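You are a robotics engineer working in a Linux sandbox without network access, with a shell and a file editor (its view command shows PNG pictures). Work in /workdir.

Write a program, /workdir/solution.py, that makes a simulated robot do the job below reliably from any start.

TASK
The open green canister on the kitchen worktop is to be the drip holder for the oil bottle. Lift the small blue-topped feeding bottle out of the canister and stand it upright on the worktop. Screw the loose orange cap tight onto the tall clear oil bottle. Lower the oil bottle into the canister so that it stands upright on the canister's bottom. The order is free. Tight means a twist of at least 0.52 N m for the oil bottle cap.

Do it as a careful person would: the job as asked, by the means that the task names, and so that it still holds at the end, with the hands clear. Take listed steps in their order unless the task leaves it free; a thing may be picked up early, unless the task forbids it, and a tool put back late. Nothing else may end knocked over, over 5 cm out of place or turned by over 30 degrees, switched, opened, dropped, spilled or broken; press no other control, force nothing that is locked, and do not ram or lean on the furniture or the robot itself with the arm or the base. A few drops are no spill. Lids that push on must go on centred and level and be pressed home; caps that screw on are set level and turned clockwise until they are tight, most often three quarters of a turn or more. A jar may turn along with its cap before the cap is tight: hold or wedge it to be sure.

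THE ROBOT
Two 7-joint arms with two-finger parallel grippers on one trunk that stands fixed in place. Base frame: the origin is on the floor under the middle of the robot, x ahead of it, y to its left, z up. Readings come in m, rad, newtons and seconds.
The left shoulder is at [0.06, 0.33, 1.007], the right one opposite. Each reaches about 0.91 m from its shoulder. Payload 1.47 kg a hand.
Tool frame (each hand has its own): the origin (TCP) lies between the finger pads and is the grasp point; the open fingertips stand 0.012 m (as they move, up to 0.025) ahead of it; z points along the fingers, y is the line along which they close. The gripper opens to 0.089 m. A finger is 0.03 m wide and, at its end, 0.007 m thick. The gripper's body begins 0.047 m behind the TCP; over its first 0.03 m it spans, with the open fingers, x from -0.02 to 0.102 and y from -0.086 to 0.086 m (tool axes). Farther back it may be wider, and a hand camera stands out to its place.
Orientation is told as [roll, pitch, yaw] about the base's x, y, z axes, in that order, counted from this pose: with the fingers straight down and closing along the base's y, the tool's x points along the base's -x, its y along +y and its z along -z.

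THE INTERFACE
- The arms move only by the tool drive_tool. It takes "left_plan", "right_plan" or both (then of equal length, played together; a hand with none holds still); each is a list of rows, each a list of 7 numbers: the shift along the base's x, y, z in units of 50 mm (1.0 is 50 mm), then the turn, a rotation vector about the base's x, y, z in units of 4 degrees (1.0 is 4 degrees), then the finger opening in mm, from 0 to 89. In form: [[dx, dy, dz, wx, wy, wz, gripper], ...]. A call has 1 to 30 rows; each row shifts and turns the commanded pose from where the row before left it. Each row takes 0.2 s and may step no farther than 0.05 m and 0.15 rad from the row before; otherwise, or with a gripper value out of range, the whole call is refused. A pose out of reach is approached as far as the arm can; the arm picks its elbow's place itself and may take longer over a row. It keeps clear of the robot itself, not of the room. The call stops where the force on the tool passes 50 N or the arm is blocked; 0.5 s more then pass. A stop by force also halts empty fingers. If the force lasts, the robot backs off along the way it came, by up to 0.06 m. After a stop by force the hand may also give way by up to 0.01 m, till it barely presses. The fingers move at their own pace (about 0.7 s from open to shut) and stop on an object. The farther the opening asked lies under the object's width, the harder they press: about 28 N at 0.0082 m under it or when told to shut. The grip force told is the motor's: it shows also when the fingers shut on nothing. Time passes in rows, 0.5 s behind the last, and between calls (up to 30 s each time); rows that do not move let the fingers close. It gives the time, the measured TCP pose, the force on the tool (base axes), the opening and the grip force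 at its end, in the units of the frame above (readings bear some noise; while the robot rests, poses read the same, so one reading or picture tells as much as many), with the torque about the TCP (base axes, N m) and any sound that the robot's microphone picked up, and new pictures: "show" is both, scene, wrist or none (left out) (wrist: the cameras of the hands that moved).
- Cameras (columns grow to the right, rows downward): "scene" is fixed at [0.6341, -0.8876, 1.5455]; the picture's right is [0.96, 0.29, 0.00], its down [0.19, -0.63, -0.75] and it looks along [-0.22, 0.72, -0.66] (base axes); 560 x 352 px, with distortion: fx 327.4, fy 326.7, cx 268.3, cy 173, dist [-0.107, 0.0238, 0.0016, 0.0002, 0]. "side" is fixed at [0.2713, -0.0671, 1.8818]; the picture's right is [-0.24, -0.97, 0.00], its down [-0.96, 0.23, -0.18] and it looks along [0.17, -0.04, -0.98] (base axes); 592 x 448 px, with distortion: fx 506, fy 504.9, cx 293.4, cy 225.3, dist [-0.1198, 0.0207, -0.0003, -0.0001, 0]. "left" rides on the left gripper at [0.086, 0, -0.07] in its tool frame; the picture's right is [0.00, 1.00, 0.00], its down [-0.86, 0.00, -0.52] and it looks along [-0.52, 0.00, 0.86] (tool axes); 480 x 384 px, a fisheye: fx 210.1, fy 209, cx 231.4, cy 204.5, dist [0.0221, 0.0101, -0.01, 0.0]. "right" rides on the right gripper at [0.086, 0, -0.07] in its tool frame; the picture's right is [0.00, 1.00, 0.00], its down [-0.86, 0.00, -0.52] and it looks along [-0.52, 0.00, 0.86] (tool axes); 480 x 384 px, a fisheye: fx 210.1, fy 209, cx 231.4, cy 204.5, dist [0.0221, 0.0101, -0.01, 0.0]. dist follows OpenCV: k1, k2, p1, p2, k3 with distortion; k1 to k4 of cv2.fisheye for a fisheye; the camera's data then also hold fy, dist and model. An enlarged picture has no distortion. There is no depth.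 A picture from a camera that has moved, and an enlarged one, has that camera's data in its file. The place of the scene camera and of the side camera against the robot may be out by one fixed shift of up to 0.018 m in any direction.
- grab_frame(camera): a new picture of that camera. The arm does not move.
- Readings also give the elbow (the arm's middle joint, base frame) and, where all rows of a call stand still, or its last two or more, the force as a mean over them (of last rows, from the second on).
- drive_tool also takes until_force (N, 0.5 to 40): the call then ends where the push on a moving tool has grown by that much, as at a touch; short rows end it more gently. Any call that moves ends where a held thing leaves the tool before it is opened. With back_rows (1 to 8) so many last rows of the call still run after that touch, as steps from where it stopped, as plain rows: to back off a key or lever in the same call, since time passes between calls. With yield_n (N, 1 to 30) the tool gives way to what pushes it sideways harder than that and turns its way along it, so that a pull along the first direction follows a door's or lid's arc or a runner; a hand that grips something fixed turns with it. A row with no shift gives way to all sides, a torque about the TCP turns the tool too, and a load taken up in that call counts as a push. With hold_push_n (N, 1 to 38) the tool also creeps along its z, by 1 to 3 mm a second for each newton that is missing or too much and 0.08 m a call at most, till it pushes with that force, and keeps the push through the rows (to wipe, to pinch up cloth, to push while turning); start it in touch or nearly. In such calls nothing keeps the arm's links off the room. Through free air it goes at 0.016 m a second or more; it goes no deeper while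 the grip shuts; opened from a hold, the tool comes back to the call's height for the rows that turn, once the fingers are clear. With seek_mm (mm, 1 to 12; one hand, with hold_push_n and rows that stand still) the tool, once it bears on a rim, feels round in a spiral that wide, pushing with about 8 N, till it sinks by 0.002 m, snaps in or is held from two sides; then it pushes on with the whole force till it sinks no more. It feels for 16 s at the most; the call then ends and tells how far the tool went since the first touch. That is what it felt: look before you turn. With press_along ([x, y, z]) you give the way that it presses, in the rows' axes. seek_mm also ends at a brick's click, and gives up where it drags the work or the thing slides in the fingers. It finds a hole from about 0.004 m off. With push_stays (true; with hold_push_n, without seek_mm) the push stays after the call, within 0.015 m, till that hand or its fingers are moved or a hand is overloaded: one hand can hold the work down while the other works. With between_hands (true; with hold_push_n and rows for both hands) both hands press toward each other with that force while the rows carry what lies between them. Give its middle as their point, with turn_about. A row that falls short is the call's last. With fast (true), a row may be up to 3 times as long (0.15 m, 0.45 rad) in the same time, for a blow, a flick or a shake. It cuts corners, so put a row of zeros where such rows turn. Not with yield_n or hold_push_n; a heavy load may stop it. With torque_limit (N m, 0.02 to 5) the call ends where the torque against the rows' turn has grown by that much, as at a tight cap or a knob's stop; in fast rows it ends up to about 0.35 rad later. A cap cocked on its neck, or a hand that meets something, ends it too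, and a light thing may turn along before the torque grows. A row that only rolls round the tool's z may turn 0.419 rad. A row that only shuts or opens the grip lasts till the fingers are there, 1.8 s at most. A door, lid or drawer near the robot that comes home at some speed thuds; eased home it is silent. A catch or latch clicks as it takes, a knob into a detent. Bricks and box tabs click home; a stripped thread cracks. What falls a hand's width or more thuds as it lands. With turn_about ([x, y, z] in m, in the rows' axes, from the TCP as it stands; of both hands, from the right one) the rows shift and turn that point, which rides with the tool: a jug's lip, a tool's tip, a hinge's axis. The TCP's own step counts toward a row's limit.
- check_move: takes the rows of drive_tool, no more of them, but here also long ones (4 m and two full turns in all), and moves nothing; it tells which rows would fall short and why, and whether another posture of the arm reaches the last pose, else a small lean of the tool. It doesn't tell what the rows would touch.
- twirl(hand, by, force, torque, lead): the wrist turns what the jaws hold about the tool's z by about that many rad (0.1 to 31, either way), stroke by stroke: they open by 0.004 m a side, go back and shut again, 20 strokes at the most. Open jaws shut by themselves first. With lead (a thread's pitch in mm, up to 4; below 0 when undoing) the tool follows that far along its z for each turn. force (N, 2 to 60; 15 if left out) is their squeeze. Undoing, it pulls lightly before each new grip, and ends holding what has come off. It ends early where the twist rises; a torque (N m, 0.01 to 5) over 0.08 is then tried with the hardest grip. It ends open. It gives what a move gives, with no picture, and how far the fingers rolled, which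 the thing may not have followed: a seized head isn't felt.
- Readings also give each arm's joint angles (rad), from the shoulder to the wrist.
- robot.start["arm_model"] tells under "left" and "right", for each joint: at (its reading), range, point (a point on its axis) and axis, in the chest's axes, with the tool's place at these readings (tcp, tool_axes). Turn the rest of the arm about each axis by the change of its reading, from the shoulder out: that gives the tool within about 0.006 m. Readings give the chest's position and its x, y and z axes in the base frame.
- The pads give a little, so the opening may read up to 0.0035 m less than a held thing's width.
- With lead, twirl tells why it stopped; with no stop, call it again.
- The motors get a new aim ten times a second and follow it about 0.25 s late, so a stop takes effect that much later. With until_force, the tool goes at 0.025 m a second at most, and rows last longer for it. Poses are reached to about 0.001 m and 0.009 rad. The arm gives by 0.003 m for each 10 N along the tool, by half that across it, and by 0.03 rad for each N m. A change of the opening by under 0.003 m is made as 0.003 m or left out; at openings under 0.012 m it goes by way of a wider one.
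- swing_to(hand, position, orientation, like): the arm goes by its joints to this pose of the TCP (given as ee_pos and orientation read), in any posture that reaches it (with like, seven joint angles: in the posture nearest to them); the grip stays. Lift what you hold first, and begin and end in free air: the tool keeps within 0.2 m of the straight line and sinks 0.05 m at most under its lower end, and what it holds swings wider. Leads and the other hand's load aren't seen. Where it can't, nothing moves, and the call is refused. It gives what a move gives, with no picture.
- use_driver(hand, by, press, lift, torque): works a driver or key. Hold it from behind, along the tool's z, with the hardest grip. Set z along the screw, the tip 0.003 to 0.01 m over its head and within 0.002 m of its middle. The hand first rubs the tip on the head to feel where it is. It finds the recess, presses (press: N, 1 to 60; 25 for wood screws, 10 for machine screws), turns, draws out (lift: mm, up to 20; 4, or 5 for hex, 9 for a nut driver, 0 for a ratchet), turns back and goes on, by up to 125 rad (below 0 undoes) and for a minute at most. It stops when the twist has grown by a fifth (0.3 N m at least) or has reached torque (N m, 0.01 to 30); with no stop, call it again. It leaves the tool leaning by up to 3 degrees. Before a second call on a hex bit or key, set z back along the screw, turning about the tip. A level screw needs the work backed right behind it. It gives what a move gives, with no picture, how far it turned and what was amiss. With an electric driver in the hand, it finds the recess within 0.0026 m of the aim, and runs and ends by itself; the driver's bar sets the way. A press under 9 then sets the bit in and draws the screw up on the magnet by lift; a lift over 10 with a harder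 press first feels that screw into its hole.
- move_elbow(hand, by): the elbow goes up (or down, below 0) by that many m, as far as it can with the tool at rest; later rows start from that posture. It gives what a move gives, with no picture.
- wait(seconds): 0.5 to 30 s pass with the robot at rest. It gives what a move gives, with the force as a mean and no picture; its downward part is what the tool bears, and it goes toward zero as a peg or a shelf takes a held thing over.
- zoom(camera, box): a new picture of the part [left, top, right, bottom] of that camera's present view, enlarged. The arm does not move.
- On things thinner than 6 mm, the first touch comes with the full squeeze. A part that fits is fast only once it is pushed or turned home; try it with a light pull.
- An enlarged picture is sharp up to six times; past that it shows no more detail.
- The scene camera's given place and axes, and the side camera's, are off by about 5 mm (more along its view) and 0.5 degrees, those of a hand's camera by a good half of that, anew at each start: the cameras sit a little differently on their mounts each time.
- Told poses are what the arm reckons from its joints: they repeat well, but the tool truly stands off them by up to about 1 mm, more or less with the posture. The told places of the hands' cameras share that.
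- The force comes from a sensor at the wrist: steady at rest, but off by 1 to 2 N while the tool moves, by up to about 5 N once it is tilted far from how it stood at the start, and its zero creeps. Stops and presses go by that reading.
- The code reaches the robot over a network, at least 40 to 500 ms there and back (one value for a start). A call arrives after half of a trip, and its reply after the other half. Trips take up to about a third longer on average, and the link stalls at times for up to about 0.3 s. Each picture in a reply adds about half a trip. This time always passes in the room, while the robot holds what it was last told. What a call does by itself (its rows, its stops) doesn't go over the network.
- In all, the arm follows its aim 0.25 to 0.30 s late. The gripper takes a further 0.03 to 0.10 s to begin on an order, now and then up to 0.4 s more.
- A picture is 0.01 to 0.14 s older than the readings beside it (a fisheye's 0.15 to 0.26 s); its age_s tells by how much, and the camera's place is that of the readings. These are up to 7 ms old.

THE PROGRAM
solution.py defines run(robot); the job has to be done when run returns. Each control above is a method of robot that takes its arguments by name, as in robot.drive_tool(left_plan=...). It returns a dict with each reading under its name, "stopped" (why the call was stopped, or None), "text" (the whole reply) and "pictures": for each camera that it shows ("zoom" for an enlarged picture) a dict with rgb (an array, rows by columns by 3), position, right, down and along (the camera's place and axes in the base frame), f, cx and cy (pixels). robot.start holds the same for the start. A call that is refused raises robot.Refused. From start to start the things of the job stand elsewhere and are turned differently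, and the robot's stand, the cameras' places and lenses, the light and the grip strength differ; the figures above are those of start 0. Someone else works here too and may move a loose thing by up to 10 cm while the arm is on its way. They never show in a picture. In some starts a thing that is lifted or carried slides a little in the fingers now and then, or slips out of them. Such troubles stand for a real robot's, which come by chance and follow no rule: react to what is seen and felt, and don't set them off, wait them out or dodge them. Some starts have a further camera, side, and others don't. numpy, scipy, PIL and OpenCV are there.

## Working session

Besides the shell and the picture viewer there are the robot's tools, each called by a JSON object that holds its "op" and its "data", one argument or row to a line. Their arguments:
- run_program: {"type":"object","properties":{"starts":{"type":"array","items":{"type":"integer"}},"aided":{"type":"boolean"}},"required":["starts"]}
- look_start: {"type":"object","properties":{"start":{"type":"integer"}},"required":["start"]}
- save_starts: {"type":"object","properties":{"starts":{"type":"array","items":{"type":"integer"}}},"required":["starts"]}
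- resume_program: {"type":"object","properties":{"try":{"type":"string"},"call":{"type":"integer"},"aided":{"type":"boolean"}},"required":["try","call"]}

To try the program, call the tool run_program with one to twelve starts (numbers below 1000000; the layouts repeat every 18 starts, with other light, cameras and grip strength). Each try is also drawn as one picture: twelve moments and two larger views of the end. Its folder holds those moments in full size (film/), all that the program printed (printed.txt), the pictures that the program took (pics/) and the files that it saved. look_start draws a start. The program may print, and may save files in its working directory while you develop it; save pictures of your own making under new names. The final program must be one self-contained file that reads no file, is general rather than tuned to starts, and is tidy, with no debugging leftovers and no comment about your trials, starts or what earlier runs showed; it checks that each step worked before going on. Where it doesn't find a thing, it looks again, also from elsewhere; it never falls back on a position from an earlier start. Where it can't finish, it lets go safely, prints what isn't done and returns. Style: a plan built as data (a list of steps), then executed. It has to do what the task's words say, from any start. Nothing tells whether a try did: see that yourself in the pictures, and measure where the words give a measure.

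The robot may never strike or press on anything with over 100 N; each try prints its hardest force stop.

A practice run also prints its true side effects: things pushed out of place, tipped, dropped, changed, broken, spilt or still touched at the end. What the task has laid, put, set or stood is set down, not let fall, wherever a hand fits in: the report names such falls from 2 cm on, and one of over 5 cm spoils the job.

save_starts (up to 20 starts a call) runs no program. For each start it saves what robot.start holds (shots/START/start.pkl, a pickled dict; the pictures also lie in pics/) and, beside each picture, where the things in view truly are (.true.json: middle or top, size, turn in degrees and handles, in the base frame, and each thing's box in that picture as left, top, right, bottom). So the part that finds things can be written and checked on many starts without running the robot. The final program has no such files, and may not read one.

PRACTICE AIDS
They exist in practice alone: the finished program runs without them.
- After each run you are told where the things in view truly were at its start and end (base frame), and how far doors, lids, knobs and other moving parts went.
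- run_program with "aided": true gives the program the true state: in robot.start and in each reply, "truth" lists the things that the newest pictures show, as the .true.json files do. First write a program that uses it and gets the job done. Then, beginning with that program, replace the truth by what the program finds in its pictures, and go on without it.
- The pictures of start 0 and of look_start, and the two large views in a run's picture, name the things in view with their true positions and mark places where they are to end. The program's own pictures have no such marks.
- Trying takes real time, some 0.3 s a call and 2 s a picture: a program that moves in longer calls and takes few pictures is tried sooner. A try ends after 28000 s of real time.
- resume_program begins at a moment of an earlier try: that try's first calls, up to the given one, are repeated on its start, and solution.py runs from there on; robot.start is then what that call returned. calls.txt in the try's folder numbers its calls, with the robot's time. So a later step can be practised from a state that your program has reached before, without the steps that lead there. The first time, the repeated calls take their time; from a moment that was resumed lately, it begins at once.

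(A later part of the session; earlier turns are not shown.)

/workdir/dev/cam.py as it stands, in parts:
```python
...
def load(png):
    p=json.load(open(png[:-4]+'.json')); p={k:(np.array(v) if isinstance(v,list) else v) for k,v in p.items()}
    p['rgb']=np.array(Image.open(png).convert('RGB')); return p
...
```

```bash
cd /workdir; ls; ls dev; cat dev/cam.py; cat dev/base.py
```

```text
dev
pics
runs
shots
solution.py
start0
base.py
cam.py
e1.py
e2.py
e3.py
e4.py
e5.py
e6.py
e7.py
kin.py
mont.py
slides.py
import numpy as np, json, pickle, glob, cv2
from PIL import Image
def axes(p): return np.array([p['right'],p['down'],p['along']],float)
def project(p,X):
    X=np.asarray(X,float); c=(X-np.asarray(p['position']))@axes(p).T
    d=p.get('dist'); m=p.get('model'); fy=p.get('fy',p['f'])
    x,y,z=c[...,0],c[...,1],c[...,2]
    if m=='fisheye':
        r=np.hypot(x,y)+1e-12; t=np.arctan2(r,z); t2=t*t
        td=t*(1+t2*(d[0]+t2*(d[1]+t2*(d[2]+t2*d[3])))); a,b=x/r*td,y/r*td
    else:
        a,b=x/z,y/z
        if d is not None:
            r2=a*a+b*b; k=1+r2*(d[0]+r2*(d[1]+r2*d[4]))
            a,b=a*k+2*d[2]*a*b+d[3]*(r2+2*a*a), b*k+d[2]*(r2+2*b*b)+2*d[3]*a*b
    return np.stack([p['cx']+p['f']*a,p['cy']+fy*b],-1)
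def ray(p,uv):
    uv=np.asarray(uv,float); d=p.get('dist'); m=p.get('model'); fy=p.get('fy',p['f'])
    a=(uv[...,0]-p['cx'])/p['f']; b=(uv[...,1]-p['cy'])/fy
    if m=='fisheye':
        td=np.hypot(a,b)+1e-12; t=td.copy()
        for _ in range(12):
            t2=t*t; t=td/(1+t2*(d[0]+t2*(d[1]+t2*(d[2]+t2*d[3]))))
        v=np.stack([a/td*np.sin(t),b/td*np.sin(t),np.cos(t)],-1)
    else:
        x,y=a,b
        if d is not None:
            for _ in range(20):
                r2=x*x+y*y; k=1+r2*(d[0]+r2*(d[1]+r2*d[4]))
                x,y=(a-2*d[2]*x*y-d[3]*(r2+2*x*x))/k,(b-d[2]*(r2+2*y*y)-2*d[3]*x*y)/k
        v=np.stack([x,y,np.ones_like(x)],-1); v/=np.linalg.norm(v,axis=-1,keepdims=True)
    return v@axes(p)
def onz(p,uv,z):
    v=ray(p,uv); o=np.asarray(p['position']); return o+v*((z-o[2])/v[...,2])[...,None]
def start(i): return pickle.load(open(f'/workdir/shots/{i}/start.pkl','rb'))
def truth(i):
    T={}
    for f in glob.glob(f'/workdir/shots/{i}/pics/*.true.json'):
        for t in json.load(open(f))['things']: T[t['name']]=t
    return T
def shift(i):
    t=truth(i)['terrazzo worktop']['top']; return np.array([t[0]-.51,t[1]+.23,0])
def load(png):
    p=json.load(open(png[:-4]+'.json')); p={k:(np.array(v) if isinstance(v,list) else v) for k,v in p.items()}
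    p['rgb']=np.array(Image.open(png).convert('RGB')); return p
def tri(obs):
    A=np.zeros((3,3));b=np.zeros(3)
    for o,v in obs:
        M=np.eye(3)-np.outer(v,v);A+=M;b+=M@o
    X=np.linalg.solve(A,b)
    return X,[float(np.linalg.norm(np.cross(X-o,v))) for o,v in obs]
import numpy as np
from scipy.spatial.transform import Rotation as Rot
np.set_printoptions(precision=4,suppress=True,linewidth=200)
DOWN=np.diag([-1.,1,-1]); UP=np.array([0,0,1.]); rad=np.radians
def tool(az,tilt,cam_out=True):
    h=np.array([np.cos(az),np.sin(az),0])
    z=np.sin(tilt)*h-np.cos(tilt)*UP; x=np.cos(tilt)*h+np.sin(tilt)*UP
    if not cam_out:x=-x
    return np.stack([x,np.cross(z,x),z],1)
def rpy(R):
    import warnings
    with warnings.catch_warnings():
        warnings.simplefilter('ignore'); return [float(v) for v in Rot.from_matrix(R@DOWN).as_euler('xyz')]
class B:
    def __init__(s,robot):
        s.r=robot; s.last=robot.start; s.g={h:(89 if robot.start[h+'_finger_force']<3 else 0) for h in('left','right')}
        s.T={t['name']:t for t in robot.start.get('truth',[])}
    def note(s,r,h,tag=''):
        if h+'_ee_pos' in r: s.last=r
        r=s.last
        print(tag,h,'t',r['t'],'p',r[h+'_ee_pos'],'o',r[h+'_orientation'],'F',r[h+'_contact_force'],'M',r[h+'_wrist_torque'],'w',r[h+'_grip_width'],r[h+'_finger_force'],'q',r[h+'_joint angles'],'STOP '+str(r['stopped']) if r['stopped'] else '')
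    def pose(s,h):
        return np.array(s.last[h+'_ee_pos']),Rot.from_euler('xyz',s.last[h+'_orientation']).as_matrix()@DOWN
    def rows(s,h,p=None,R=None,g=None,step=0.04,turn=0.14):
        p0,R0=s.pose(h)
        d=np.zeros(3) if p is None else np.array(p)-p0
        w=np.zeros(3) if R is None else Rot.from_matrix(R@R0.T).as_rotvec()
        if g is not None:s.g[h]=g
        n=max(1,int(np.ceil(max(np.linalg.norm(d)/step,np.linalg.norm(w)/turn))))
        return [[*map(float,d/n/.05),*map(float,w/n/rad(4)),float(s.g[h])]]*n
    def move(s,h,p=None,R=None,g=None,step=0.04,turn=0.14,tag='',**k):
        rows=s.rows(h,p,R,g,step,turn)
        for i in range(0,len(rows),30):
            r=s.r.drive_tool(**{h+'_plan':rows[i:i+30]},**k); s.note(r,h,tag)
            if r['stopped']:break
        if p is not None: print('     err',s.pose(h)[0]-np.array(p))
        return r
    def rel(s,h,d=(0,0,0),w=(0,0,0),n=1,g=None,tag='',**k):
        if g is not None:s.g[h]=g
        rows=[[*[float(v)/n/.05 for v in d],*[float(v)/n/rad(4) for v in w],float(s.g[h])]]*n
        r=s.r.drive_tool(**{h+'_plan':rows},**k); s.note(r,h,tag); return r
    def zoom(s,cam,pic,X,half):
        u,v=project(pic,X)
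        H,W=pic['rgb'].shape[:2]; hw=half*W/H
        box=[int(max(0,u-hw)),int(max(0,v-half)),int(min(W,u+hw)),int(min(H,v+half))]
        r=s.r.zoom(camera=cam,box=box); return r
def axes(p): return np.array([p['right'],p['down'],p['along']],float)
def project(p,X):
    X=np.asarray(X,float); c=(X-np.asarray(p['position']))@axes(p).T
    d=p.get('dist'); m=p.get('model'); fy=p.get('fy',p['f'])
    x,y,z=c[...,0],c[...,1],c[...,2]
    if m=='fisheye':
        r=np.hypot(x,y)+1e-12; t=np.arctan2(r,z); t2=t*t
        td=t*(1+t2*(d[0]+t2*(d[1]+t2*(d[2]+t2*d[3])))); a,b=x/r*td,y/r*td
    else:
        a,b=x/z,y/z
        if d is not None:
            r2=a*a+b*b; k=1+r2*(d[0]+r2*(d[1]+r2*d[4]))
            a,b=a*k+2*d[2]*a*b+d[3]*(r2+2*a*a), b*k+d[2]*(r2+2*b*b)+2*d[3]*a*b
    return np.stack([p['cx']+p['f']*a,p['cy']+fy*b],-1)
def ray(p,uv):
    uv=np.asarray(uv,float); d=p.get('dist'); m=p.get('model'); fy=p.get('fy',p['f'])
    a=(uv[...,0]-p['cx'])/p['f']; b=(uv[...,1]-p['cy'])/fy
    if m=='fisheye':
        td=np.hypot(a,b)+1e-12; t=td.copy()
        for _ in range(12):
            t2=t*t; t=td/(1+t2*(d[0]+t2*(d[1]+t2*(d[2]+t2*d[3]))))
        v=np.stack([a/td*np.sin(t),b/td*np.sin(t),np.cos(t)],-1)
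    else:
        x,y=a,b
        if d is not None:
            for _ in range(20):
                r2=x*x+y*y; k=1+r2*(d[0]+r2*(d[1]+r2*d[4]))
                x,y=(a-2*d[2]*x*y-d[3]*(r2+2*x*x))/k,(b-d[2]*(r2+2*y*y)-2*d[3]*x*y)/k
        v=np.stack([x,y,np.ones_like(x)],-1); v/=np.linalg.norm(v,axis=-1,keepdims=True)
    return v@axes(p)
def onz(p,uv,z):
    v=ray(p,uv); o=np.asarray(p['position']); return o+v*((z-o[2])/v[...,2])[...,None]
```

```bash
cd /workdir; cat dev/e7.py; cat dev/mont.py; cat dev/kin.py; ls runs runs/009_start1
```

```text
import io,contextlib
class A(B):
    def note(s,r,h,tag=''):
        if h+'_ee_pos' in r: s.last=r
        r=s.last
        if tag or r['stopped']: print(tag,h,'t',r['t'],'p',r[h+'_ee_pos'],'F',r[h+'_contact_force'],'M',r[h+'_wrist_torque'],'w',r[h+'_grip_width'],r[h+'_finger_force'],'q',r[h+'_joint angles'],'STOP '+str(r['stopped'])[:150] if r['stopped'] else '')
        for l in r['text'].split('\n'):
            if ':' not in l and l!=r['stopped'] or 'sound' in l: print('   TEXT',l)
    def move(s,*a,**k):
        o=io.StringIO()
        with contextlib.redirect_stdout(o): r=B.move(s,*a,**k)
        for l in o.getvalue().split('\n'):
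            if l and not l.startswith('     err'): print(l)
        if len(a)>1 and np.linalg.norm(s.pose(a[0])[0]-a[1])>.004: print('   SHORT',s.pose(a[0])[0]-a[1])
        return r
    def look(s,cam,name=None,dz=0,size=.05):
        r=s.r.grab_frame(camera=cam); pic=r['pictures'][cam]; s.n+=1
        for t in r['truth']:
            if t['name'] in('oil bottle','oil bottle cap','canister','feeding bottle'):
                old=s.T.get(t['name']); s.T[t['name']]=t
                if old is None or np.linalg.norm(np.subtract(old['centre'],t['centre']))>.003 or t['tilt']!=old['tilt']: print('   SEEN',s.last['t'],t['name'],t['centre'],'tilt',t['tilt'])
        s.log.append(dict(kind='plain',cam=cam,name=name,pic=pic,truth=dict(s.T),pose=s.pose(cam) if cam in s.g else None))
        if name in s.T:
            X=np.array(s.T[name]['centre'])+[0,0,dz]
            u,v=project(pic,X); h=max(40,size/np.linalg.norm(X-pic['position'])*pic['f'])
            box=[int(max(0,u-h)),int(max(0,v-h)),int(min(480,u+h)),int(min(384,v+h))]
            if box[2]>box[0]+10 and box[3]>box[1]+10:
                z=s.r.zoom(camera=cam,box=box); s.log.append(dict(kind='zoom',cam=cam,name=name,pic=z['pictures']['zoom'],truth=dict(s.T),pose=s.pose(cam)))
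        return np.array(s.T[name]['centre']) if name in s.T else None
def at(p,z): return np.array([p[0],p[1],z])
def run(robot):
    b=A(robot); b.log=[]; b.n=0
    out=open('out.txt','w')
    try:
        with contextlib.redirect_stdout(out): job(robot,b)
    finally:
        out.close()
        import pickle; pickle.dump(b.log,open('log.pkl','wb'))
def job(robot,b):
    O,C,K,F='oil bottle','oil bottle cap','canister','feeding bottle'
    b.move('left',[0.36,0.22,1.17],tool(rad(-50),rad(20)),turn=.14,tag='park')
    R=tool(0,rad(20))
    r=robot.swing_to(hand='right',position=[0.42,-0.32,1.17],orientation=rpy(R),like=[0,-0.3,0,1.4,0,1.4,0]); b.note(r,'right','survey')
    b.look('right'); b.move('right',[0.42,-0.16,1.17],R); b.look('right'); b.look('left')
    can=np.array(b.T[K]['centre']); sh=np.array(b.T['terrazzo worktop']['top'])-[.51,-.23,.8]
    if C not in b.T: b.T[C]=dict(centre=list(np.array([.42,-.05,.81])+sh),tilt=0)
    for _ in range(3):
        bot=np.array(b.T[O]['centre']); az=rad(np.clip(90-(bot[0]-.38)/.34*35,50,95)); R=tool(az,rad(90)); h=R[:,2]
        b.move('right',at(bot-.11*h,1.12),tool(az,rad(55)),tag='over')
        b.move('right',at(bot-.11*h,1.02),R); p=b.look('right',O,.078)
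        if np.linalg.norm(p-bot)>.01: continue
        b.move('right',at(bot-.11*h,.875),R); b.move('right',at(bot-.06*h,.875),R,tag='near'); p=b.look('right',O,.078)
        if np.linalg.norm(p-bot)>.01: b.move('right',at(bot-.11*h,.875),R); b.move('right',at(bot-.11*h,1.12),R); continue
        b.move('right',at(bot,.875),R,step=.015); b.look('right',O,.078); break
    b.rel('right',g=0,tag='grip'); b.rel('right',d=(0,0,.01),n=2,tag='lift')
    W=np.array([.40+.65*sh[0],-.175+sh[1]+.35*sh[0],0]); R=tool(rad(85),rad(90))
    b.move('right',at(W,.885),R,step=.015,turn=.05,tag='carry'); b.look('right',O,.078)
    b.rel('right',d=(0,0,-.02),n=5,until_force=3,tag='down')
    W=b.look('left',O,.078)
    Rl=tool(rad(-40),0)
    b.move('left',at(W,1.06),tool(rad(-130),0),g=60,tag='hover'); b.look('left',O,.078)
    b.move('left',at(W,1.06),tool(rad(-40),0)); b.move('left',at(W,1.06),tool(rad(50),0),tag='hover'); W=b.look('left',O,.078)
    for _ in range(3):
        cap=np.array(b.T[C]['centre']); d=cap-W; Rl=tool(np.clip(np.arctan2(d[1],d[0])+rad(25),rad(20),rad(105)),0)
        b.move('left',at(cap,1.06),Rl); b.move('left',at(cap,.93),Rl); p=b.look('left',C)
        if np.linalg.norm(p-cap)>.002: b.move('left',at(cap,1.06),Rl); continue
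        b.move('left',at(cap,.865),Rl); p=b.look('left',C)
        if np.linalg.norm(p-cap)>.002: b.move('left',at(cap,1.06),Rl); continue
        b.move('left',at(cap,.8275),Rl,step=.01); break
    b.rel('left',g=0,tag='capgrip'); b.rel('left',d=(0,0,.02),n=2); b.look('left',C)
    b.move('left',at(cap,1.06),Rl,step=.025); b.move('left',at(W,1.06),Rl,step=.025,tag='capover'); W=b.look('left',O,.078); cap=b.look('left',C)
    b.move('left',b.pose('left')[0]+at(W-cap,-.025),Rl)
    b.rel('left',d=(0,0,-.035),n=10,until_force=4,tag='seat'); b.look('left',C)
    for i in range(4):
        n=min(30,max(1,int((b.last['left_joint angles'][6]+2.7)/.2)))
        r=b.rel('left',w=(0,0,-.2*n),n=n,hold_push_n=5,torque_limit=.2,tag='turn')
        if r['stopped']:break
        b.rel('left',g=55); b.rel('left',w=(0,0,4.8),n=12); b.rel('left',g=0)
    for i in range(14):
        r=b.rel('left',w=(0,0,-.04),n=2); print('   tq',r['left_wrist_torque'][2],r['left_orientation'][2])
        if r['left_wrist_torque'][2]>.75:break
    b.rel('left',g=65); b.rel('left',d=(0,0,.06),n=2); b.look('left',C); b.look('right',C,-.01)
    b.move('left',[W[0],W[1]+.12,1.12]); 
    r=robot.swing_to(hand='left',position=[float(can[0]-.2),float(can[1]+.17),1.10],orientation=rpy(tool(rad(-45),rad(55))),like=[0.6,-0.3,0,1.4,0,1.4,0]); b.note(r,'left','watch')
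    b.rel('right',g=89); p,R=b.pose('right'); b.move('right',p-.1*R[:,2],R); b.move('right',at(p-.1*R[:,2],1.10),R)
    R=tool(rad(60),rad(28)); z=R[:,2]
    for _ in range(3):
        fb=at(b.T[F]['centre'],.934)
        b.move('right',fb-.06*z+[0,0,.10],R,g=58,tag='fover'); p=b.look('right',F,.065); b.look('right',K,.03,.12)
        if np.linalg.norm((p-fb)[:2])>.005: continue
        b.move('right',fb+[0,0,.058],R); p=b.look('right',F,.065)
        if np.linalg.norm((p-fb)[:2])>.005: continue
        b.move('right',fb,R,step=.01,until_force=5,tag='fin'); b.look('right',F,.065); b.look('right',K,.03,.12); break
    b.rel('right',g=0,tag='fgrip')
    for k in range(4):
        b.rel('right',d=(0,0,.045),n=3,tag='fup'); b.look('right',F,.065) if k%2 else b.look('left',F,0,.1)
    S=np.array([.56,-.30,0])+sh; p=b.pose('right')[0]
    b.move('right',at(S,p[2]),R,step=.02,tag='fcarry'); b.look('right',F,.065)
    b.move('right',at(S,1.0),R,step=.02,tag='flower'); b.look('right',F,.065); b.rel('right',d=(0,0,-.08),n=16,until_force=3,tag='fdown'); b.rel('right',g=80)
    p=b.pose('right')[0]; b.move('right',p+[0,0,.10],R); b.look('right',F,.065)
    R=tool(rad(78),rad(65)); z=R[:,2]; h=at(z,0)/np.linalg.norm(z[:2])
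    for _ in range(3):
        c=at(b.T[O]['centre'],.95)
        b.move('right',c-.10*h+[0,0,.10],R,g=85,tag='oover'); p=b.look('right',O,.09)
        if np.linalg.norm((p-c)[:2])>.005: continue
        b.move('right',c-.06*h+[0,0,.02],R); p=b.look('right',O,.09)
        if np.linalg.norm((p-c)[:2])>.005: continue
        b.move('right',c,R,step=.012,tag='oin'); b.look('right',O,.07); break
    b.rel('right',g=0,tag='ogrip')
    for k in range(4):
        b.rel('right',d=(0,0,.05),n=3,tag='oup'); b.look('right',O,.07) if k%2 else b.look('left',O,0,.14)
    can=b.look('left',K,.03,.12)
    b.move('right',at(can,1.15),R,step=.02,tag='ocarry'); b.look('right',K,.06,.09); can=b.look('left',K,.03,.12); b.look('right',O,.07)
    b.move('right',at(can,1.15),R,step=.02)
    b.move('right',at(can,1.02),R,step=.01,until_force=4,tag='olower'); b.look('right',O,.07); b.rel('right',d=(0,0,-.075),n=15,until_force=3,tag='odown'); b.rel('right',g=70,tag='open')
    p=b.pose('right')[0]; b.move('right',p+[0,0,.03],R); b.move('right',p-.10*h+[0,0,.07],R); b.look('right',O,.05,.1); b.look('left',O,.05,.1)
import sys
from PIL import Image, ImageDraw
def mont(files,out,cols=3,cell=(480,480)):
    rows=(len(files)+cols-1)//cols
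    M=Image.new('RGB',(cell[0]*cols,cell[1]*rows))
    for k,f in enumerate(files):
        im=Image.open(f).convert('RGB') if isinstance(f,str) else Image.fromarray(f)
        s=min(cell[0]/im.width,cell[1]/im.height); im=im.resize((int(im.width*s),int(im.height*s)),Image.LANCZOS)
        if isinstance(f,str): ImageDraw.Draw(im).text((2,2),'/'.join(f.split('/')[-3::2]),fill=(255,255,0))
        M.paste(im,((k%cols)*cell[0],(k//cols)*cell[1]))
    M.save(out)
if __name__=='__main__':
    w,h=map(int,sys.argv[2].split('x')); mont(sys.argv[3:],'/tmp/m.png',int(sys.argv[1]),(w,h))
import numpy as np
from scipy.spatial.transform import Rotation as Rot
from scipy.optimize import least_squares
from cam import start
DOWN=np.diag([-1.,1,-1])
def rv(v): return Rot.from_rotvec(v).as_matrix()
class Arm:
    def __init__(s,st,hand):
        m=st['arm_model'][hand]; s.at=np.array(m['at']); s.ax=np.array(m['axis']); s.ax/=np.linalg.norm(s.ax,axis=1,keepdims=True)
        c=np.array(st['chest position']); s.pt=np.array(m['point'])+c; s.tcp=np.array(m['tcp'])+c; s.R=np.array(m['tool_axes']).T; s.rng=np.array(m['range'])
    def fk(s,q):
        R=np.eye(3);t=np.zeros(3);P=[];A=[]
        for i in range(7):
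            P.append(R@s.pt[i]+t);A.append(R@s.ax[i])
            Ri=rv(s.ax[i]*(q[i]-s.at[i])); t=R@(s.pt[i]-Ri@s.pt[i])+t; R=R@Ri
        return R@s.tcp+t,R@s.R,np.array(P),np.array(A)
    def ik(s,p,R,q0,it=100):
        q=np.array(q0,float)
        for _ in range(it):
            x,Q,P,A=s.fk(q)
            e=np.r_[p-x,0.3*Rot.from_matrix(R@Q.T).as_rotvec()]
            if np.linalg.norm(e)<1e-4: break
            J=np.r_[np.cross(A,x-P).T,0.3*A.T]
            d=J.T@np.linalg.solve(J@J.T+1e-4*np.eye(6),e)
            d*=min(1,0.3/np.abs(d).max())
            q=np.clip(q+d,s.rng[:,0]+.03,s.rng[:,1]-.03)
        return q,np.linalg.norm(e)
def tool(az,tilt,cam_out=True):
    h=np.array([np.cos(az),np.sin(az),0]);u=np.array([0,0,1.])
    z=np.sin(tilt)*h-np.cos(tilt)*u; x=np.cos(tilt)*h+np.sin(tilt)*u
    if not cam_out:x=-x
    return np.stack([x,np.cross(z,x),z],1)
runs:
002_start0
003_start0
004_start0
005_start0
006_start0
007_start0
008_start1
008_start2
008_start3
008_start4
008_start5
008_start6
008_start7
008_start8
009_start1
009_start10
009_start11
009_start12
009_start13
009_start14
009_start15
009_start16
009_start5
009_start7
009_start8
009_start9

runs/009_start1:
calls.txt
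film
film.png
log.pkl
out.txt
pics
printed.txt
solution.py
```

```bash
cd /workdir; cat runs/009_start11/out.txt | cut -c1-230; cd dev; python3 -c "
import pickle,numpy as np
L=pickle.load(open('../runs/009_start11/log.pkl','rb'))
for i,e in enumerate(L): print(i,e['kind'],e['cam'],e['name'],e['pic']['rgb'].shape,np.round(e['pose'][0],3), round(e['pic']['f']))
print(L[0]['pic'].keys()); print(L[0]['truth'])
"
```

```text
park left t 2.8 p [0.3836, 0.3512, 1.1696] F [0.1, -0.1, -0.2] M [0.01, 0.03, 0.0] w 0.0887 0.3 q [-2.412, -1.314, 0.518, 1.728, 1.054, 2.698, 3.065] 
   SHORT [ 0.0236  0.1312 -0.0004]
survey right t 6.1 p [0.42, -0.3198, 1.1699] F [0.3, -0.3, -0.1] M [0.04, 0.03, 0.02] w 0.0887 0.1 q [-0.71, -0.74, 0.435, 2.115, 0.408, 1.386, -0.339] 
   SEEN 7.9 oil bottle cap [0.52, -0.05, 0.81] tilt 0
over right t 11.2 p [0.59, -0.428, 1.1197] F [-0.6, 0.4, -1.5] M [0.15, -0.15, -0.08] w 0.0887 0.0 q [-0.515, 0.15, -0.049, 1.679, 0.97, 1.506, -1.841] 
near right t 16.5 p [0.6111, -0.3832, 0.8748] F [-1.1, -0.1, -1.7] M [0.28, -0.14, -0.14] w 0.0887 0.1 q [-0.59, 0.723, 0.031, 1.868, 1.471, 1.6, -2.587] 
grip right t 21.4 p [0.6395, -0.3289, 0.8755] F [-1.3, 0.3, -1.6] M [0.28, -0.14, -0.19] w 0.0568 27.0 q [-0.513, 0.726, 0.093, 1.868, 1.557, 1.51, -2.595] 
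lift right t 23.2 p [0.6394, -0.3291, 0.8853] F [-1.2, 0.3, -3.3] M [0.29, -0.15, -0.17] w 0.0568 26.3 q [-0.515, 0.7, 0.093, 1.88, 1.557, 1.508, -2.58] 
carry right t 27.6 p [0.4649, -0.1399, 0.885] F [-1.6, 0.7, -3.2] M [0.3, -0.05, -0.25] w 0.0568 26.2 q [-0.37, 0.443, 0.229, 2.358, 1.468, 1.508, -2.789] 
   SEEN 27.6 oil bottle [0.465, -0.14, 0.908] tilt 0
down right t 29.9 p [0.465, -0.1399, 0.8762] F [-1.6, 0.8, -1.8] M [0.31, -0.03, -0.24] w 0.0568 26.4 q [-0.368, 0.473, 0.225, 2.349, 1.464, 1.503, -2.808] STOP stopped in row 4 (right hand): the force on the tool changed by as mu
   SEEN 29.9 oil bottle [0.465, -0.14, 0.899] tilt 0
hover left t 31.7 p [0.3829, 0.3509, 1.1698] F [0.4, -0.2, -0.1] M [0.02, 0.06, -0.01] w 0.06 0.1 q [-2.409, -1.312, 0.52, 1.728, 1.051, 2.697, 3.063] 
   SHORT [-0.0821  0.4909  0.1098]
   SHORT [-0.0821  0.4909  0.1099]
hover left t 34.0 p [0.3829, 0.3509, 1.1699] F [0.4, -0.2, 0.1] M [0.02, 0.06, -0.01] w 0.06 0.2 q [-2.409, -1.312, 0.52, 1.728, 1.051, 2.697, 3.063] 
   SHORT [-0.0821  0.4909  0.1099]
capgrip left t 47.0 p [0.5203, -0.0503, 0.8281] F [0.3, 0.0, 0.1] M [-0.02, 0.05, 0.01] w 0.0412 28.1 q [-1.613, -1.754, 1.211, 1.56, 1.772, 1.923, 1.496] 
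   SEEN 48.2 oil bottle cap [0.52, -0.051, 0.829] tilt 0
capover left t 53.0 p [0.4653, -0.1398, 1.0606] F [0.6, -0.1, 0.0] M [0.0, 0.08, 0.0] w 0.0412 26.9 q [-1.784, -1.262, 1.051, 0.894, 1.644, 2.162, 1.864] 
   SEEN 53.0 oil bottle cap [0.465, -0.14, 1.044] tilt 0
seat left t 58.1 p [0.465, -0.14, 1.0113] F [0.7, -0.2, 0.7] M [-0.05, 0.06, 0.0] w 0.0412 27.5 q [-1.689, -1.396, 1.038, 1.1, 1.658, 2.122, 1.787] STOP stopped in row 9 (left hand): the force on the tool changed by as much as was
   SEEN 58.1 oil bottle cap [0.465, -0.14, 0.995] tilt 0
turn left t 64.1 p [0.4657, -0.1398, 1.0084] F [-0.2, 0.6, 0.3] M [0.0, 0.06, -0.31] w 0.0412 27.2 q [-1.637, -1.29, 1.223, 1.103, 1.463, 2.002, -2.574] STOP stopped in row 22 (left hand): the torque grew by the amount asked; the 
   tq 0.33 0.213
   tq 0.48 0.168
   tq 0.58 0.127
   tq 0.65 0.091
   tq 0.74 0.044
   tq 0.82 0.007
   SEEN 73.4 oil bottle cap [0.465, -0.14, 0.992] tilt 0
watch left t 79.5 p [0.4901, 0.1294, 1.0995] F [0.3, -0.2, 0.2] M [0.03, 0.04, -0.01] w 0.0653 0.0 q [0.476, -0.52, -0.066, 2.522, 0.918, 0.353, -1.134] 
fover right t 87.5 p [0.6755, -0.0648, 1.0878] F [-0.1, 0.5, -0.6] M [-0.01, -0.04, -0.03] w 0.058 0.1 q [0.01, 0.408, 0.394, 1.349, 0.19, 1.037, -0.773] 
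fin right t 94.0 p [0.6905, -0.0401, 0.934] F [-0.1, 0.6, -0.5] M [-0.03, -0.05, -0.03] w 0.058 0.0 q [0.059, 0.574, 0.382, 1.545, 0.166, 0.684, -0.808] 
fgrip right t 97.7 p [0.6905, -0.0402, 0.9343] F [-0.4, 0.5, 1.0] M [-0.05, -0.01, -0.02] w 0.0493 27.9 q [0.059, 0.572, 0.382, 1.545, 0.164, 0.684, -0.808] 
fup right t 99.0 p [0.6906, -0.0402, 0.9784] F [0.2, 0.5, -1.3] M [0.0, -0.03, 0.0] w 0.0493 27.6 q [0.061, 0.532, 0.382, 1.478, 0.159, 0.787, -0.778] 
   SEEN 99.0 feeding bottle [0.69, -0.04, 0.921] tilt 1
fup right t 101.0 p [0.69, -0.0399, 1.0237] F [-0.1, 0.7, -1.3] M [-0.03, -0.07, -0.03] w 0.0493 27.1 q [0.066, 0.504, 0.382, 1.391, 0.152, 0.895, -0.749] 
   SEEN 101.0 feeding bottle [0.69, -0.04, 0.966] tilt 1
fup right t 102.9 p [0.6907, -0.0402, 1.0685] F [0.3, 0.5, -1.1] M [-0.01, 0.0, 0.0] w 0.0493 27.6 q [0.077, 0.503, 0.379, 1.265, 0.136, 1.019, -0.717] 
   SEEN 102.9 feeding bottle [0.691, -0.04, 1.011] tilt 1
fup right t 105.0 p [0.6907, -0.0403, 1.1142] F [0.0, 0.5, -1.0] M [-0.01, -0.03, -0.01] w 0.0493 27.8 q [0.098, 0.525, 0.374, 1.101, 0.117, 1.154, -0.682] 
   SEEN 105.0 feeding bottle [0.69, -0.04, 1.056] tilt 1
fcarry right t 109.2 p [0.6594, -0.3004, 1.1142] F [0.1, 0.7, -0.9] M [-0.04, -0.02, -0.02] w 0.0493 27.9 q [-0.354, 0.257, 0.293, 1.428, 0.382, 1.267, -1.203] 
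   SEEN 109.2 feeding bottle [0.66, -0.3, 1.057] tilt 1
flower right t 111.8 p [0.6605, -0.2992, 1.0008] F [-0.2, 0.5, -0.4] M [-0.03, -0.04, -0.02] w 0.0493 27.5 q [-0.349, 0.272, 0.297, 1.723, 0.435, 0.972, -1.335] 
   SEEN 111.8 feeding bottle [0.66, -0.299, 0.943] tilt 0
fdown right t 116.3 p [0.6607, -0.2992, 0.9326] F [0.0, 0.8, -0.1] M [0.01, -0.04, -0.01] w 0.0493 27.6 q [-0.344, 0.342, 0.304, 1.824, 0.466, 0.817, -1.41] STOP stopped in row 15 (right hand): the force on the tool changed by as 
   SEEN 119.1 feeding bottle [0.661, -0.299, 0.875] tilt 0
oover right t 121.7 p [0.4439, -0.2372, 1.051] F [-1.4, 1.3, -1.0] M [0.14, -0.14, -0.2] w 0.0847 0.1 q [-0.483, -0.314, 0.131, 2.424, 1.161, 1.485, -2.138] 
oin right t 126.5 p [0.4653, -0.14, 0.95] F [-0.9, 0.9, -1.3] M [0.16, -0.12, -0.14] w 0.0847 0.1 q [-0.307, -0.103, 0.309, 2.505, 1.429, 1.141, -2.321] 
ogrip right t 129.0 p [0.4652, -0.1407, 0.9505] F [-1.0, 0.8, -1.1] M [0.15, -0.13, -0.15] w 0.0571 26.3 q [-0.307, -0.106, 0.309, 2.506, 1.428, 1.141, -2.32] 
oup right t 130.8 p [0.4651, -0.1408, 1.0006] F [-0.9, 1.1, -3.1] M [0.17, -0.13, -0.16] w 0.0571 25.9 q [-0.307, -0.222, 0.288, 2.478, 1.381, 1.203, -2.18] 
   SEEN 130.8 oil bottle [0.465, -0.14, 0.949] tilt 0
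   SEEN 130.8 oil bottle cap [0.465, -0.14, 1.041] tilt 0
oup right t 132.9 p [0.4655, -0.1407, 1.0506] F [-0.9, 0.9, -3.0] M [0.17, -0.13, -0.16] w 0.0571 25.9 q [-0.353, -0.312, 0.307, 2.424, 1.342, 1.274, -2.049] 
   SEEN 132.9 oil bottle [0.466, -0.139, 0.999] tilt 0
   SEEN 132.9 oil bottle cap [0.466, -0.139, 1.091] tilt 0
oup right t 134.8 p [0.465, -0.1407, 1.1008] F [-0.8, 1.0, -3.1] M [0.19, -0.12, -0.14] w 0.0571 25.6 q [-0.349, -0.37, 0.278, 2.349, 1.3, 1.337, -1.925] 
   SEEN 134.8 oil bottle [0.465, -0.14, 1.049] tilt 0
   SEEN 134.8 oil bottle cap [0.466, -0.14, 1.141] tilt 0
oup right t 136.8 p [0.4655, -0.1409, 1.151] F [-0.6, 0.9, -2.9] M [0.16, -0.11, -0.12] w 0.0571 25.5 q [-0.346, -0.4, 0.251, 2.253, 1.265, 1.393, -1.808] 
   SEEN 136.8 oil bottle [0.465, -0.14, 1.099] tilt 0
   SEEN 136.8 oil bottle cap [0.466, -0.14, 1.192] tilt 0
ocarry right t 141.4 p [0.6902, -0.039, 1.1496] F [-0.9, 1.0, -2.9] M [0.16, -0.15, -0.17] w 0.0571 25.4 q [-0.12, 0.438, 0.408, 1.382, 1.016, 1.033, -1.564] 
   SEEN 141.4 oil bottle [0.69, -0.039, 1.096] tilt 0
   SEEN 141.4 oil bottle cap [0.69, -0.039, 1.188] tilt 0
olower right t 150.3 p [0.6903, -0.0392, 1.0196] F [-0.9, 1.0, -3.0] M [0.17, -0.12, -0.15] w 0.0571 25.5 q [-0.169, 0.538, 0.476, 1.58, 1.114, 0.876, -1.854] 
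   SEEN 150.3 oil bottle [0.69, -0.039, 0.966] tilt 0
   SEEN 150.3 oil bottle cap [0.69, -0.039, 1.059] tilt 0
odown right t 154.6 p [0.6902, -0.0391, 0.9562] F [-0.7, 1.1, -1.1] M [0.17, -0.13, -0.14] w 0.0571 25.6 q [-0.171, 0.627, 0.489, 1.614, 1.157, 0.819, -1.986] STOP stopped in row 15 (right hand): the force on the tool changed by a
open right t 155.7 p [0.6902, -0.0391, 0.9561] F [-0.8, 0.9, -1.6] M [0.19, -0.13, -0.13] w 0.0699 0.0 q [-0.171, 0.627, 0.489, 1.614, 1.157, 0.819, -1.986] 
   SEEN 158.8 oil bottle [0.691, -0.039, 0.903] tilt 0
   SEEN 158.8 oil bottle cap [0.691, -0.039, 0.996] tilt 0
0 plain right None (384, 480, 3) [ 0.42 -0.32  1.17] 210
1 plain right None (384, 480, 3) [ 0.419 -0.16   1.169] 210
2 plain left None (384, 480, 3) [0.383 0.351 1.17 ] 210
3 plain right oil bottle (384, 480, 3) [ 0.589 -0.427  1.022] 210
4 zoom right oil bottle (480, 480, 3) [ 0.589 -0.427  1.022] 1012
5 plain right oil bottle (384, 480, 3) [ 0.611 -0.383  0.875] 210
6 zoom right oil bottle (480, 480, 3) [ 0.611 -0.383  0.875] 384
7 plain right oil bottle (384, 480, 3) [ 0.639 -0.329  0.875] 210
8 zoom right oil bottle (480, 480, 3) [ 0.639 -0.329  0.875] 112
9 plain right oil bottle (384, 480, 3) [ 0.465 -0.14   0.885] 210
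10 zoom right oil bottle (480, 480, 3) [ 0.465 -0.14   0.885] 112
11 plain left oil bottle (384, 480, 3) [0.383 0.351 1.17 ] 210
12 plain left oil bottle (384, 480, 3) [0.383 0.351 1.17 ] 210
13 plain left oil bottle (384, 480, 3) [0.383 0.351 1.17 ] 210
14 plain left oil bottle cap (384, 480, 3) [ 0.521 -0.049  0.93 ] 210
15 zoom left oil bottle cap (480, 480, 3) [ 0.521 -0.049  0.93 ] 941
16 plain left oil bottle cap (384, 480, 3) [ 0.519 -0.051  0.864] 210
17 zoom left oil bottle cap (480, 480, 3) [ 0.519 -0.051  0.864] 666
18 plain left oil bottle cap (384, 480, 3) [ 0.52  -0.051  0.847] 210
19 zoom left oil bottle cap (480, 480, 3) [ 0.52  -0.051  0.847] 484
20 plain left oil bottle (384, 480, 3) [ 0.465 -0.14   1.061] 210
21 zoom left oil bottle (480, 480, 3) [ 0.465 -0.14   1.061] 799
22 plain left oil bottle cap (384, 480, 3) [ 0.465 -0.14   1.061] 210
23 zoom left oil bottle cap (480, 480, 3) [ 0.465 -0.14   1.061] 476
24 plain left oil bottle cap (384, 480, 3) [ 0.465 -0.14   1.011] 210
25 zoom left oil bottle cap (480, 480, 3) [ 0.465 -0.14   1.011] 476
26 plain left oil bottle cap (384, 480, 3) [ 0.465 -0.14   1.069] 210
27 zoom left oil bottle cap (480, 480, 3) [ 0.465 -0.14   1.069] 767
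28 plain right oil bottle cap (384, 480, 3) [ 0.465 -0.14   0.876] 210
29 zoom right oil bottle cap (480, 480, 3) [ 0.465 -0.14   0.876] 112
30 plain right feeding bottle (384, 480, 3) [ 0.676 -0.065  1.088] 210
31 zoom right feeding bottle (480, 480, 3) [ 0.676 -0.065  1.088] 1150
32 plain right canister (384, 480, 3) [ 0.676 -0.065  1.088] 210
33 zoom right canister (480, 480, 3) [ 0.676 -0.065  1.088] 513
34 plain right feeding bottle (384, 480, 3) [ 0.69  -0.04   0.992] 210
35 zoom right feeding bottle (480, 480, 3) [ 0.69  -0.04   0.992] 651
36 plain right feeding bottle (384, 480, 3) [ 0.69  -0.04   0.934] 210
37 zoom right feeding bottle (480, 480, 3) [ 0.69  -0.04   0.934] 333
38 plain right canister (384, 480, 3) [ 0.69  -0.04   0.934] 210
39 zoom right canister (480, 480, 3) [ 0.69  -0.04   0.934] 112
40 plain left feeding bottle (384, 480, 3) [0.49 0.13 1.1 ] 210
41 zoom left feeding bottle (480, 480, 3) [0.49 0.13 1.1 ] 796
42 plain right feeding bottle (384, 480, 3) [ 0.69  -0.04   1.024] 210
43 zoom right feeding bottle (480, 480, 3) [ 0.69  -0.04   1.024] 344
44 plain left feeding bottle (384, 480, 3) [0.49 0.13 1.1 ] 210
45 zoom left feeding bottle (480, 480, 3) [0.49 0.13 1.1 ] 543
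46 plain right feeding bottle (384, 480, 3) [ 0.691 -0.04   1.114] 210
47 zoom right feeding bottle (480, 480, 3) [ 0.691 -0.04   1.114] 341
48 plain right feeding bottle (384, 480, 3) [ 0.659 -0.3    1.114] 210
49 zoom right feeding bottle (480, 480, 3) [ 0.659 -0.3    1.114] 337
50 plain right feeding bottle (384, 480, 3) [ 0.66  -0.299  1.001] 210
51 zoom right feeding bottle (480, 480, 3) [ 0.66  -0.299  1.001] 339
52 plain right feeding bottle (384, 480, 3) [ 0.66  -0.3    1.032] 210
53 zoom right feeding bottle (480, 480, 3) [ 0.66  -0.3    1.032] 891
54 plain right oil bottle (384, 480, 3) [ 0.444 -0.237  1.051] 210
55 zoom right oil bottle (480, 480, 3) [ 0.444 -0.237  1.051] 966
56 plain right oil bottle (384, 480, 3) [ 0.453 -0.199  0.969] 210
57 zoom right oil bottle (480, 480, 3) [ 0.453 -0.199  0.969] 492
58 plain right oil bottle (384, 480, 3) [ 0.465 -0.14   0.95 ] 210
59 zoom right oil bottle (480, 480, 3) [ 0.465 -0.14   0.95 ] 296
60 plain left oil bottle (384, 480, 3) [0.49 0.13 1.1 ] 210
61 zoom left oil bottle (480, 480, 3) [0.49 0.13 1.1 ] 350
62 plain right oil bottle (384, 480, 3) [ 0.466 -0.141  1.051] 210
63 zoom right oil bottle (480, 480, 3) [ 0.466 -0.141  1.051] 305
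64 plain left oil bottle (384, 480, 3) [0.49 0.13 1.1 ] 210
65 zoom left oil bottle (480, 480, 3) [0.49 0.13 1.1 ] 112
66 plain right oil bottle (384, 480, 3) [ 0.466 -0.141  1.151] 210
67 zoom right oil bottle (480, 480, 3) [ 0.466 -0.141  1.151] 304
68 plain left canister (384, 480, 3) [0.49 0.13 1.1 ] 210
69 zoom left canister (480, 480, 3) [0.49 0.13 1.1 ] 692
70 plain right canister (384, 480, 3) [ 0.69  -0.039  1.15 ] 210
71 zoom right canister (480, 480, 3) [ 0.69  -0.039  1.15 ] 614
72 plain left canister (384, 480, 3) [0.49 0.13 1.1 ] 210
73 zoom left canister (480, 480, 3) [0.49 0.13 1.1 ] 692
74 plain right oil bottle (384, 480, 3) [ 0.69  -0.039  1.15 ] 210
75 zoom right oil bottle (480, 480, 3) [ 0.69  -0.039  1.15 ] 308
76 plain right oil bottle (384, 480, 3) [ 0.69  -0.039  1.02 ] 210
77 zoom right oil bottle (480, 480, 3) [ 0.69  -0.039  1.02 ] 308
78 plain right oil bottle (384, 480, 3) [ 0.67  -0.136  1.026] 210
79 zoom right oil bottle (480, 480, 3) [ 0.67  -0.136  1.026] 453
80 plain left oil bottle (384, 480, 3) [0.49 0.13 1.1 ] 210
81 zoom left oil bottle (480, 480, 3) [0.49 0.13 1.1 ] 711
dict_keys(['position', 'right', 'down', 'along', 'f', 'cx', 'cy', 'fy', 'dist', 'model', 'age_s', 'rgb'])
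{'feeding bottle': {'name': 'feeding bottle', 'centre': [0.69, -0.04, 0.879], 'size': [0.05, 0.05, 0.15], 'yaw': -90.0, 'tilt': 0, 'foot_top_z': [0.804, 0.954]}, 'terrazzo worktop': {'name': 'terrazzo worktop', 'top': [0.61, -0.23, 0.8], 'size': [0.54, 0.3], 'yaw': -90.0}, 'oil bottle': {'name': 'oil bottle', 'centre': [0.639, -0.329, 0.899], 'size': [0.062, 0.062, 0.198], 'yaw': -2.0, 'tilt': 0, 'foot_top_z': [0.8, 0.998]}, 'canister': {'name': 'canister', 'centre': [0.69, -0.04, 0.871], 'size': [0.11, 0.11, 0.142], 'yaw': -90.0, 'tilt': 0, 'foot_top_z': [0.8, 0.942]}}
```

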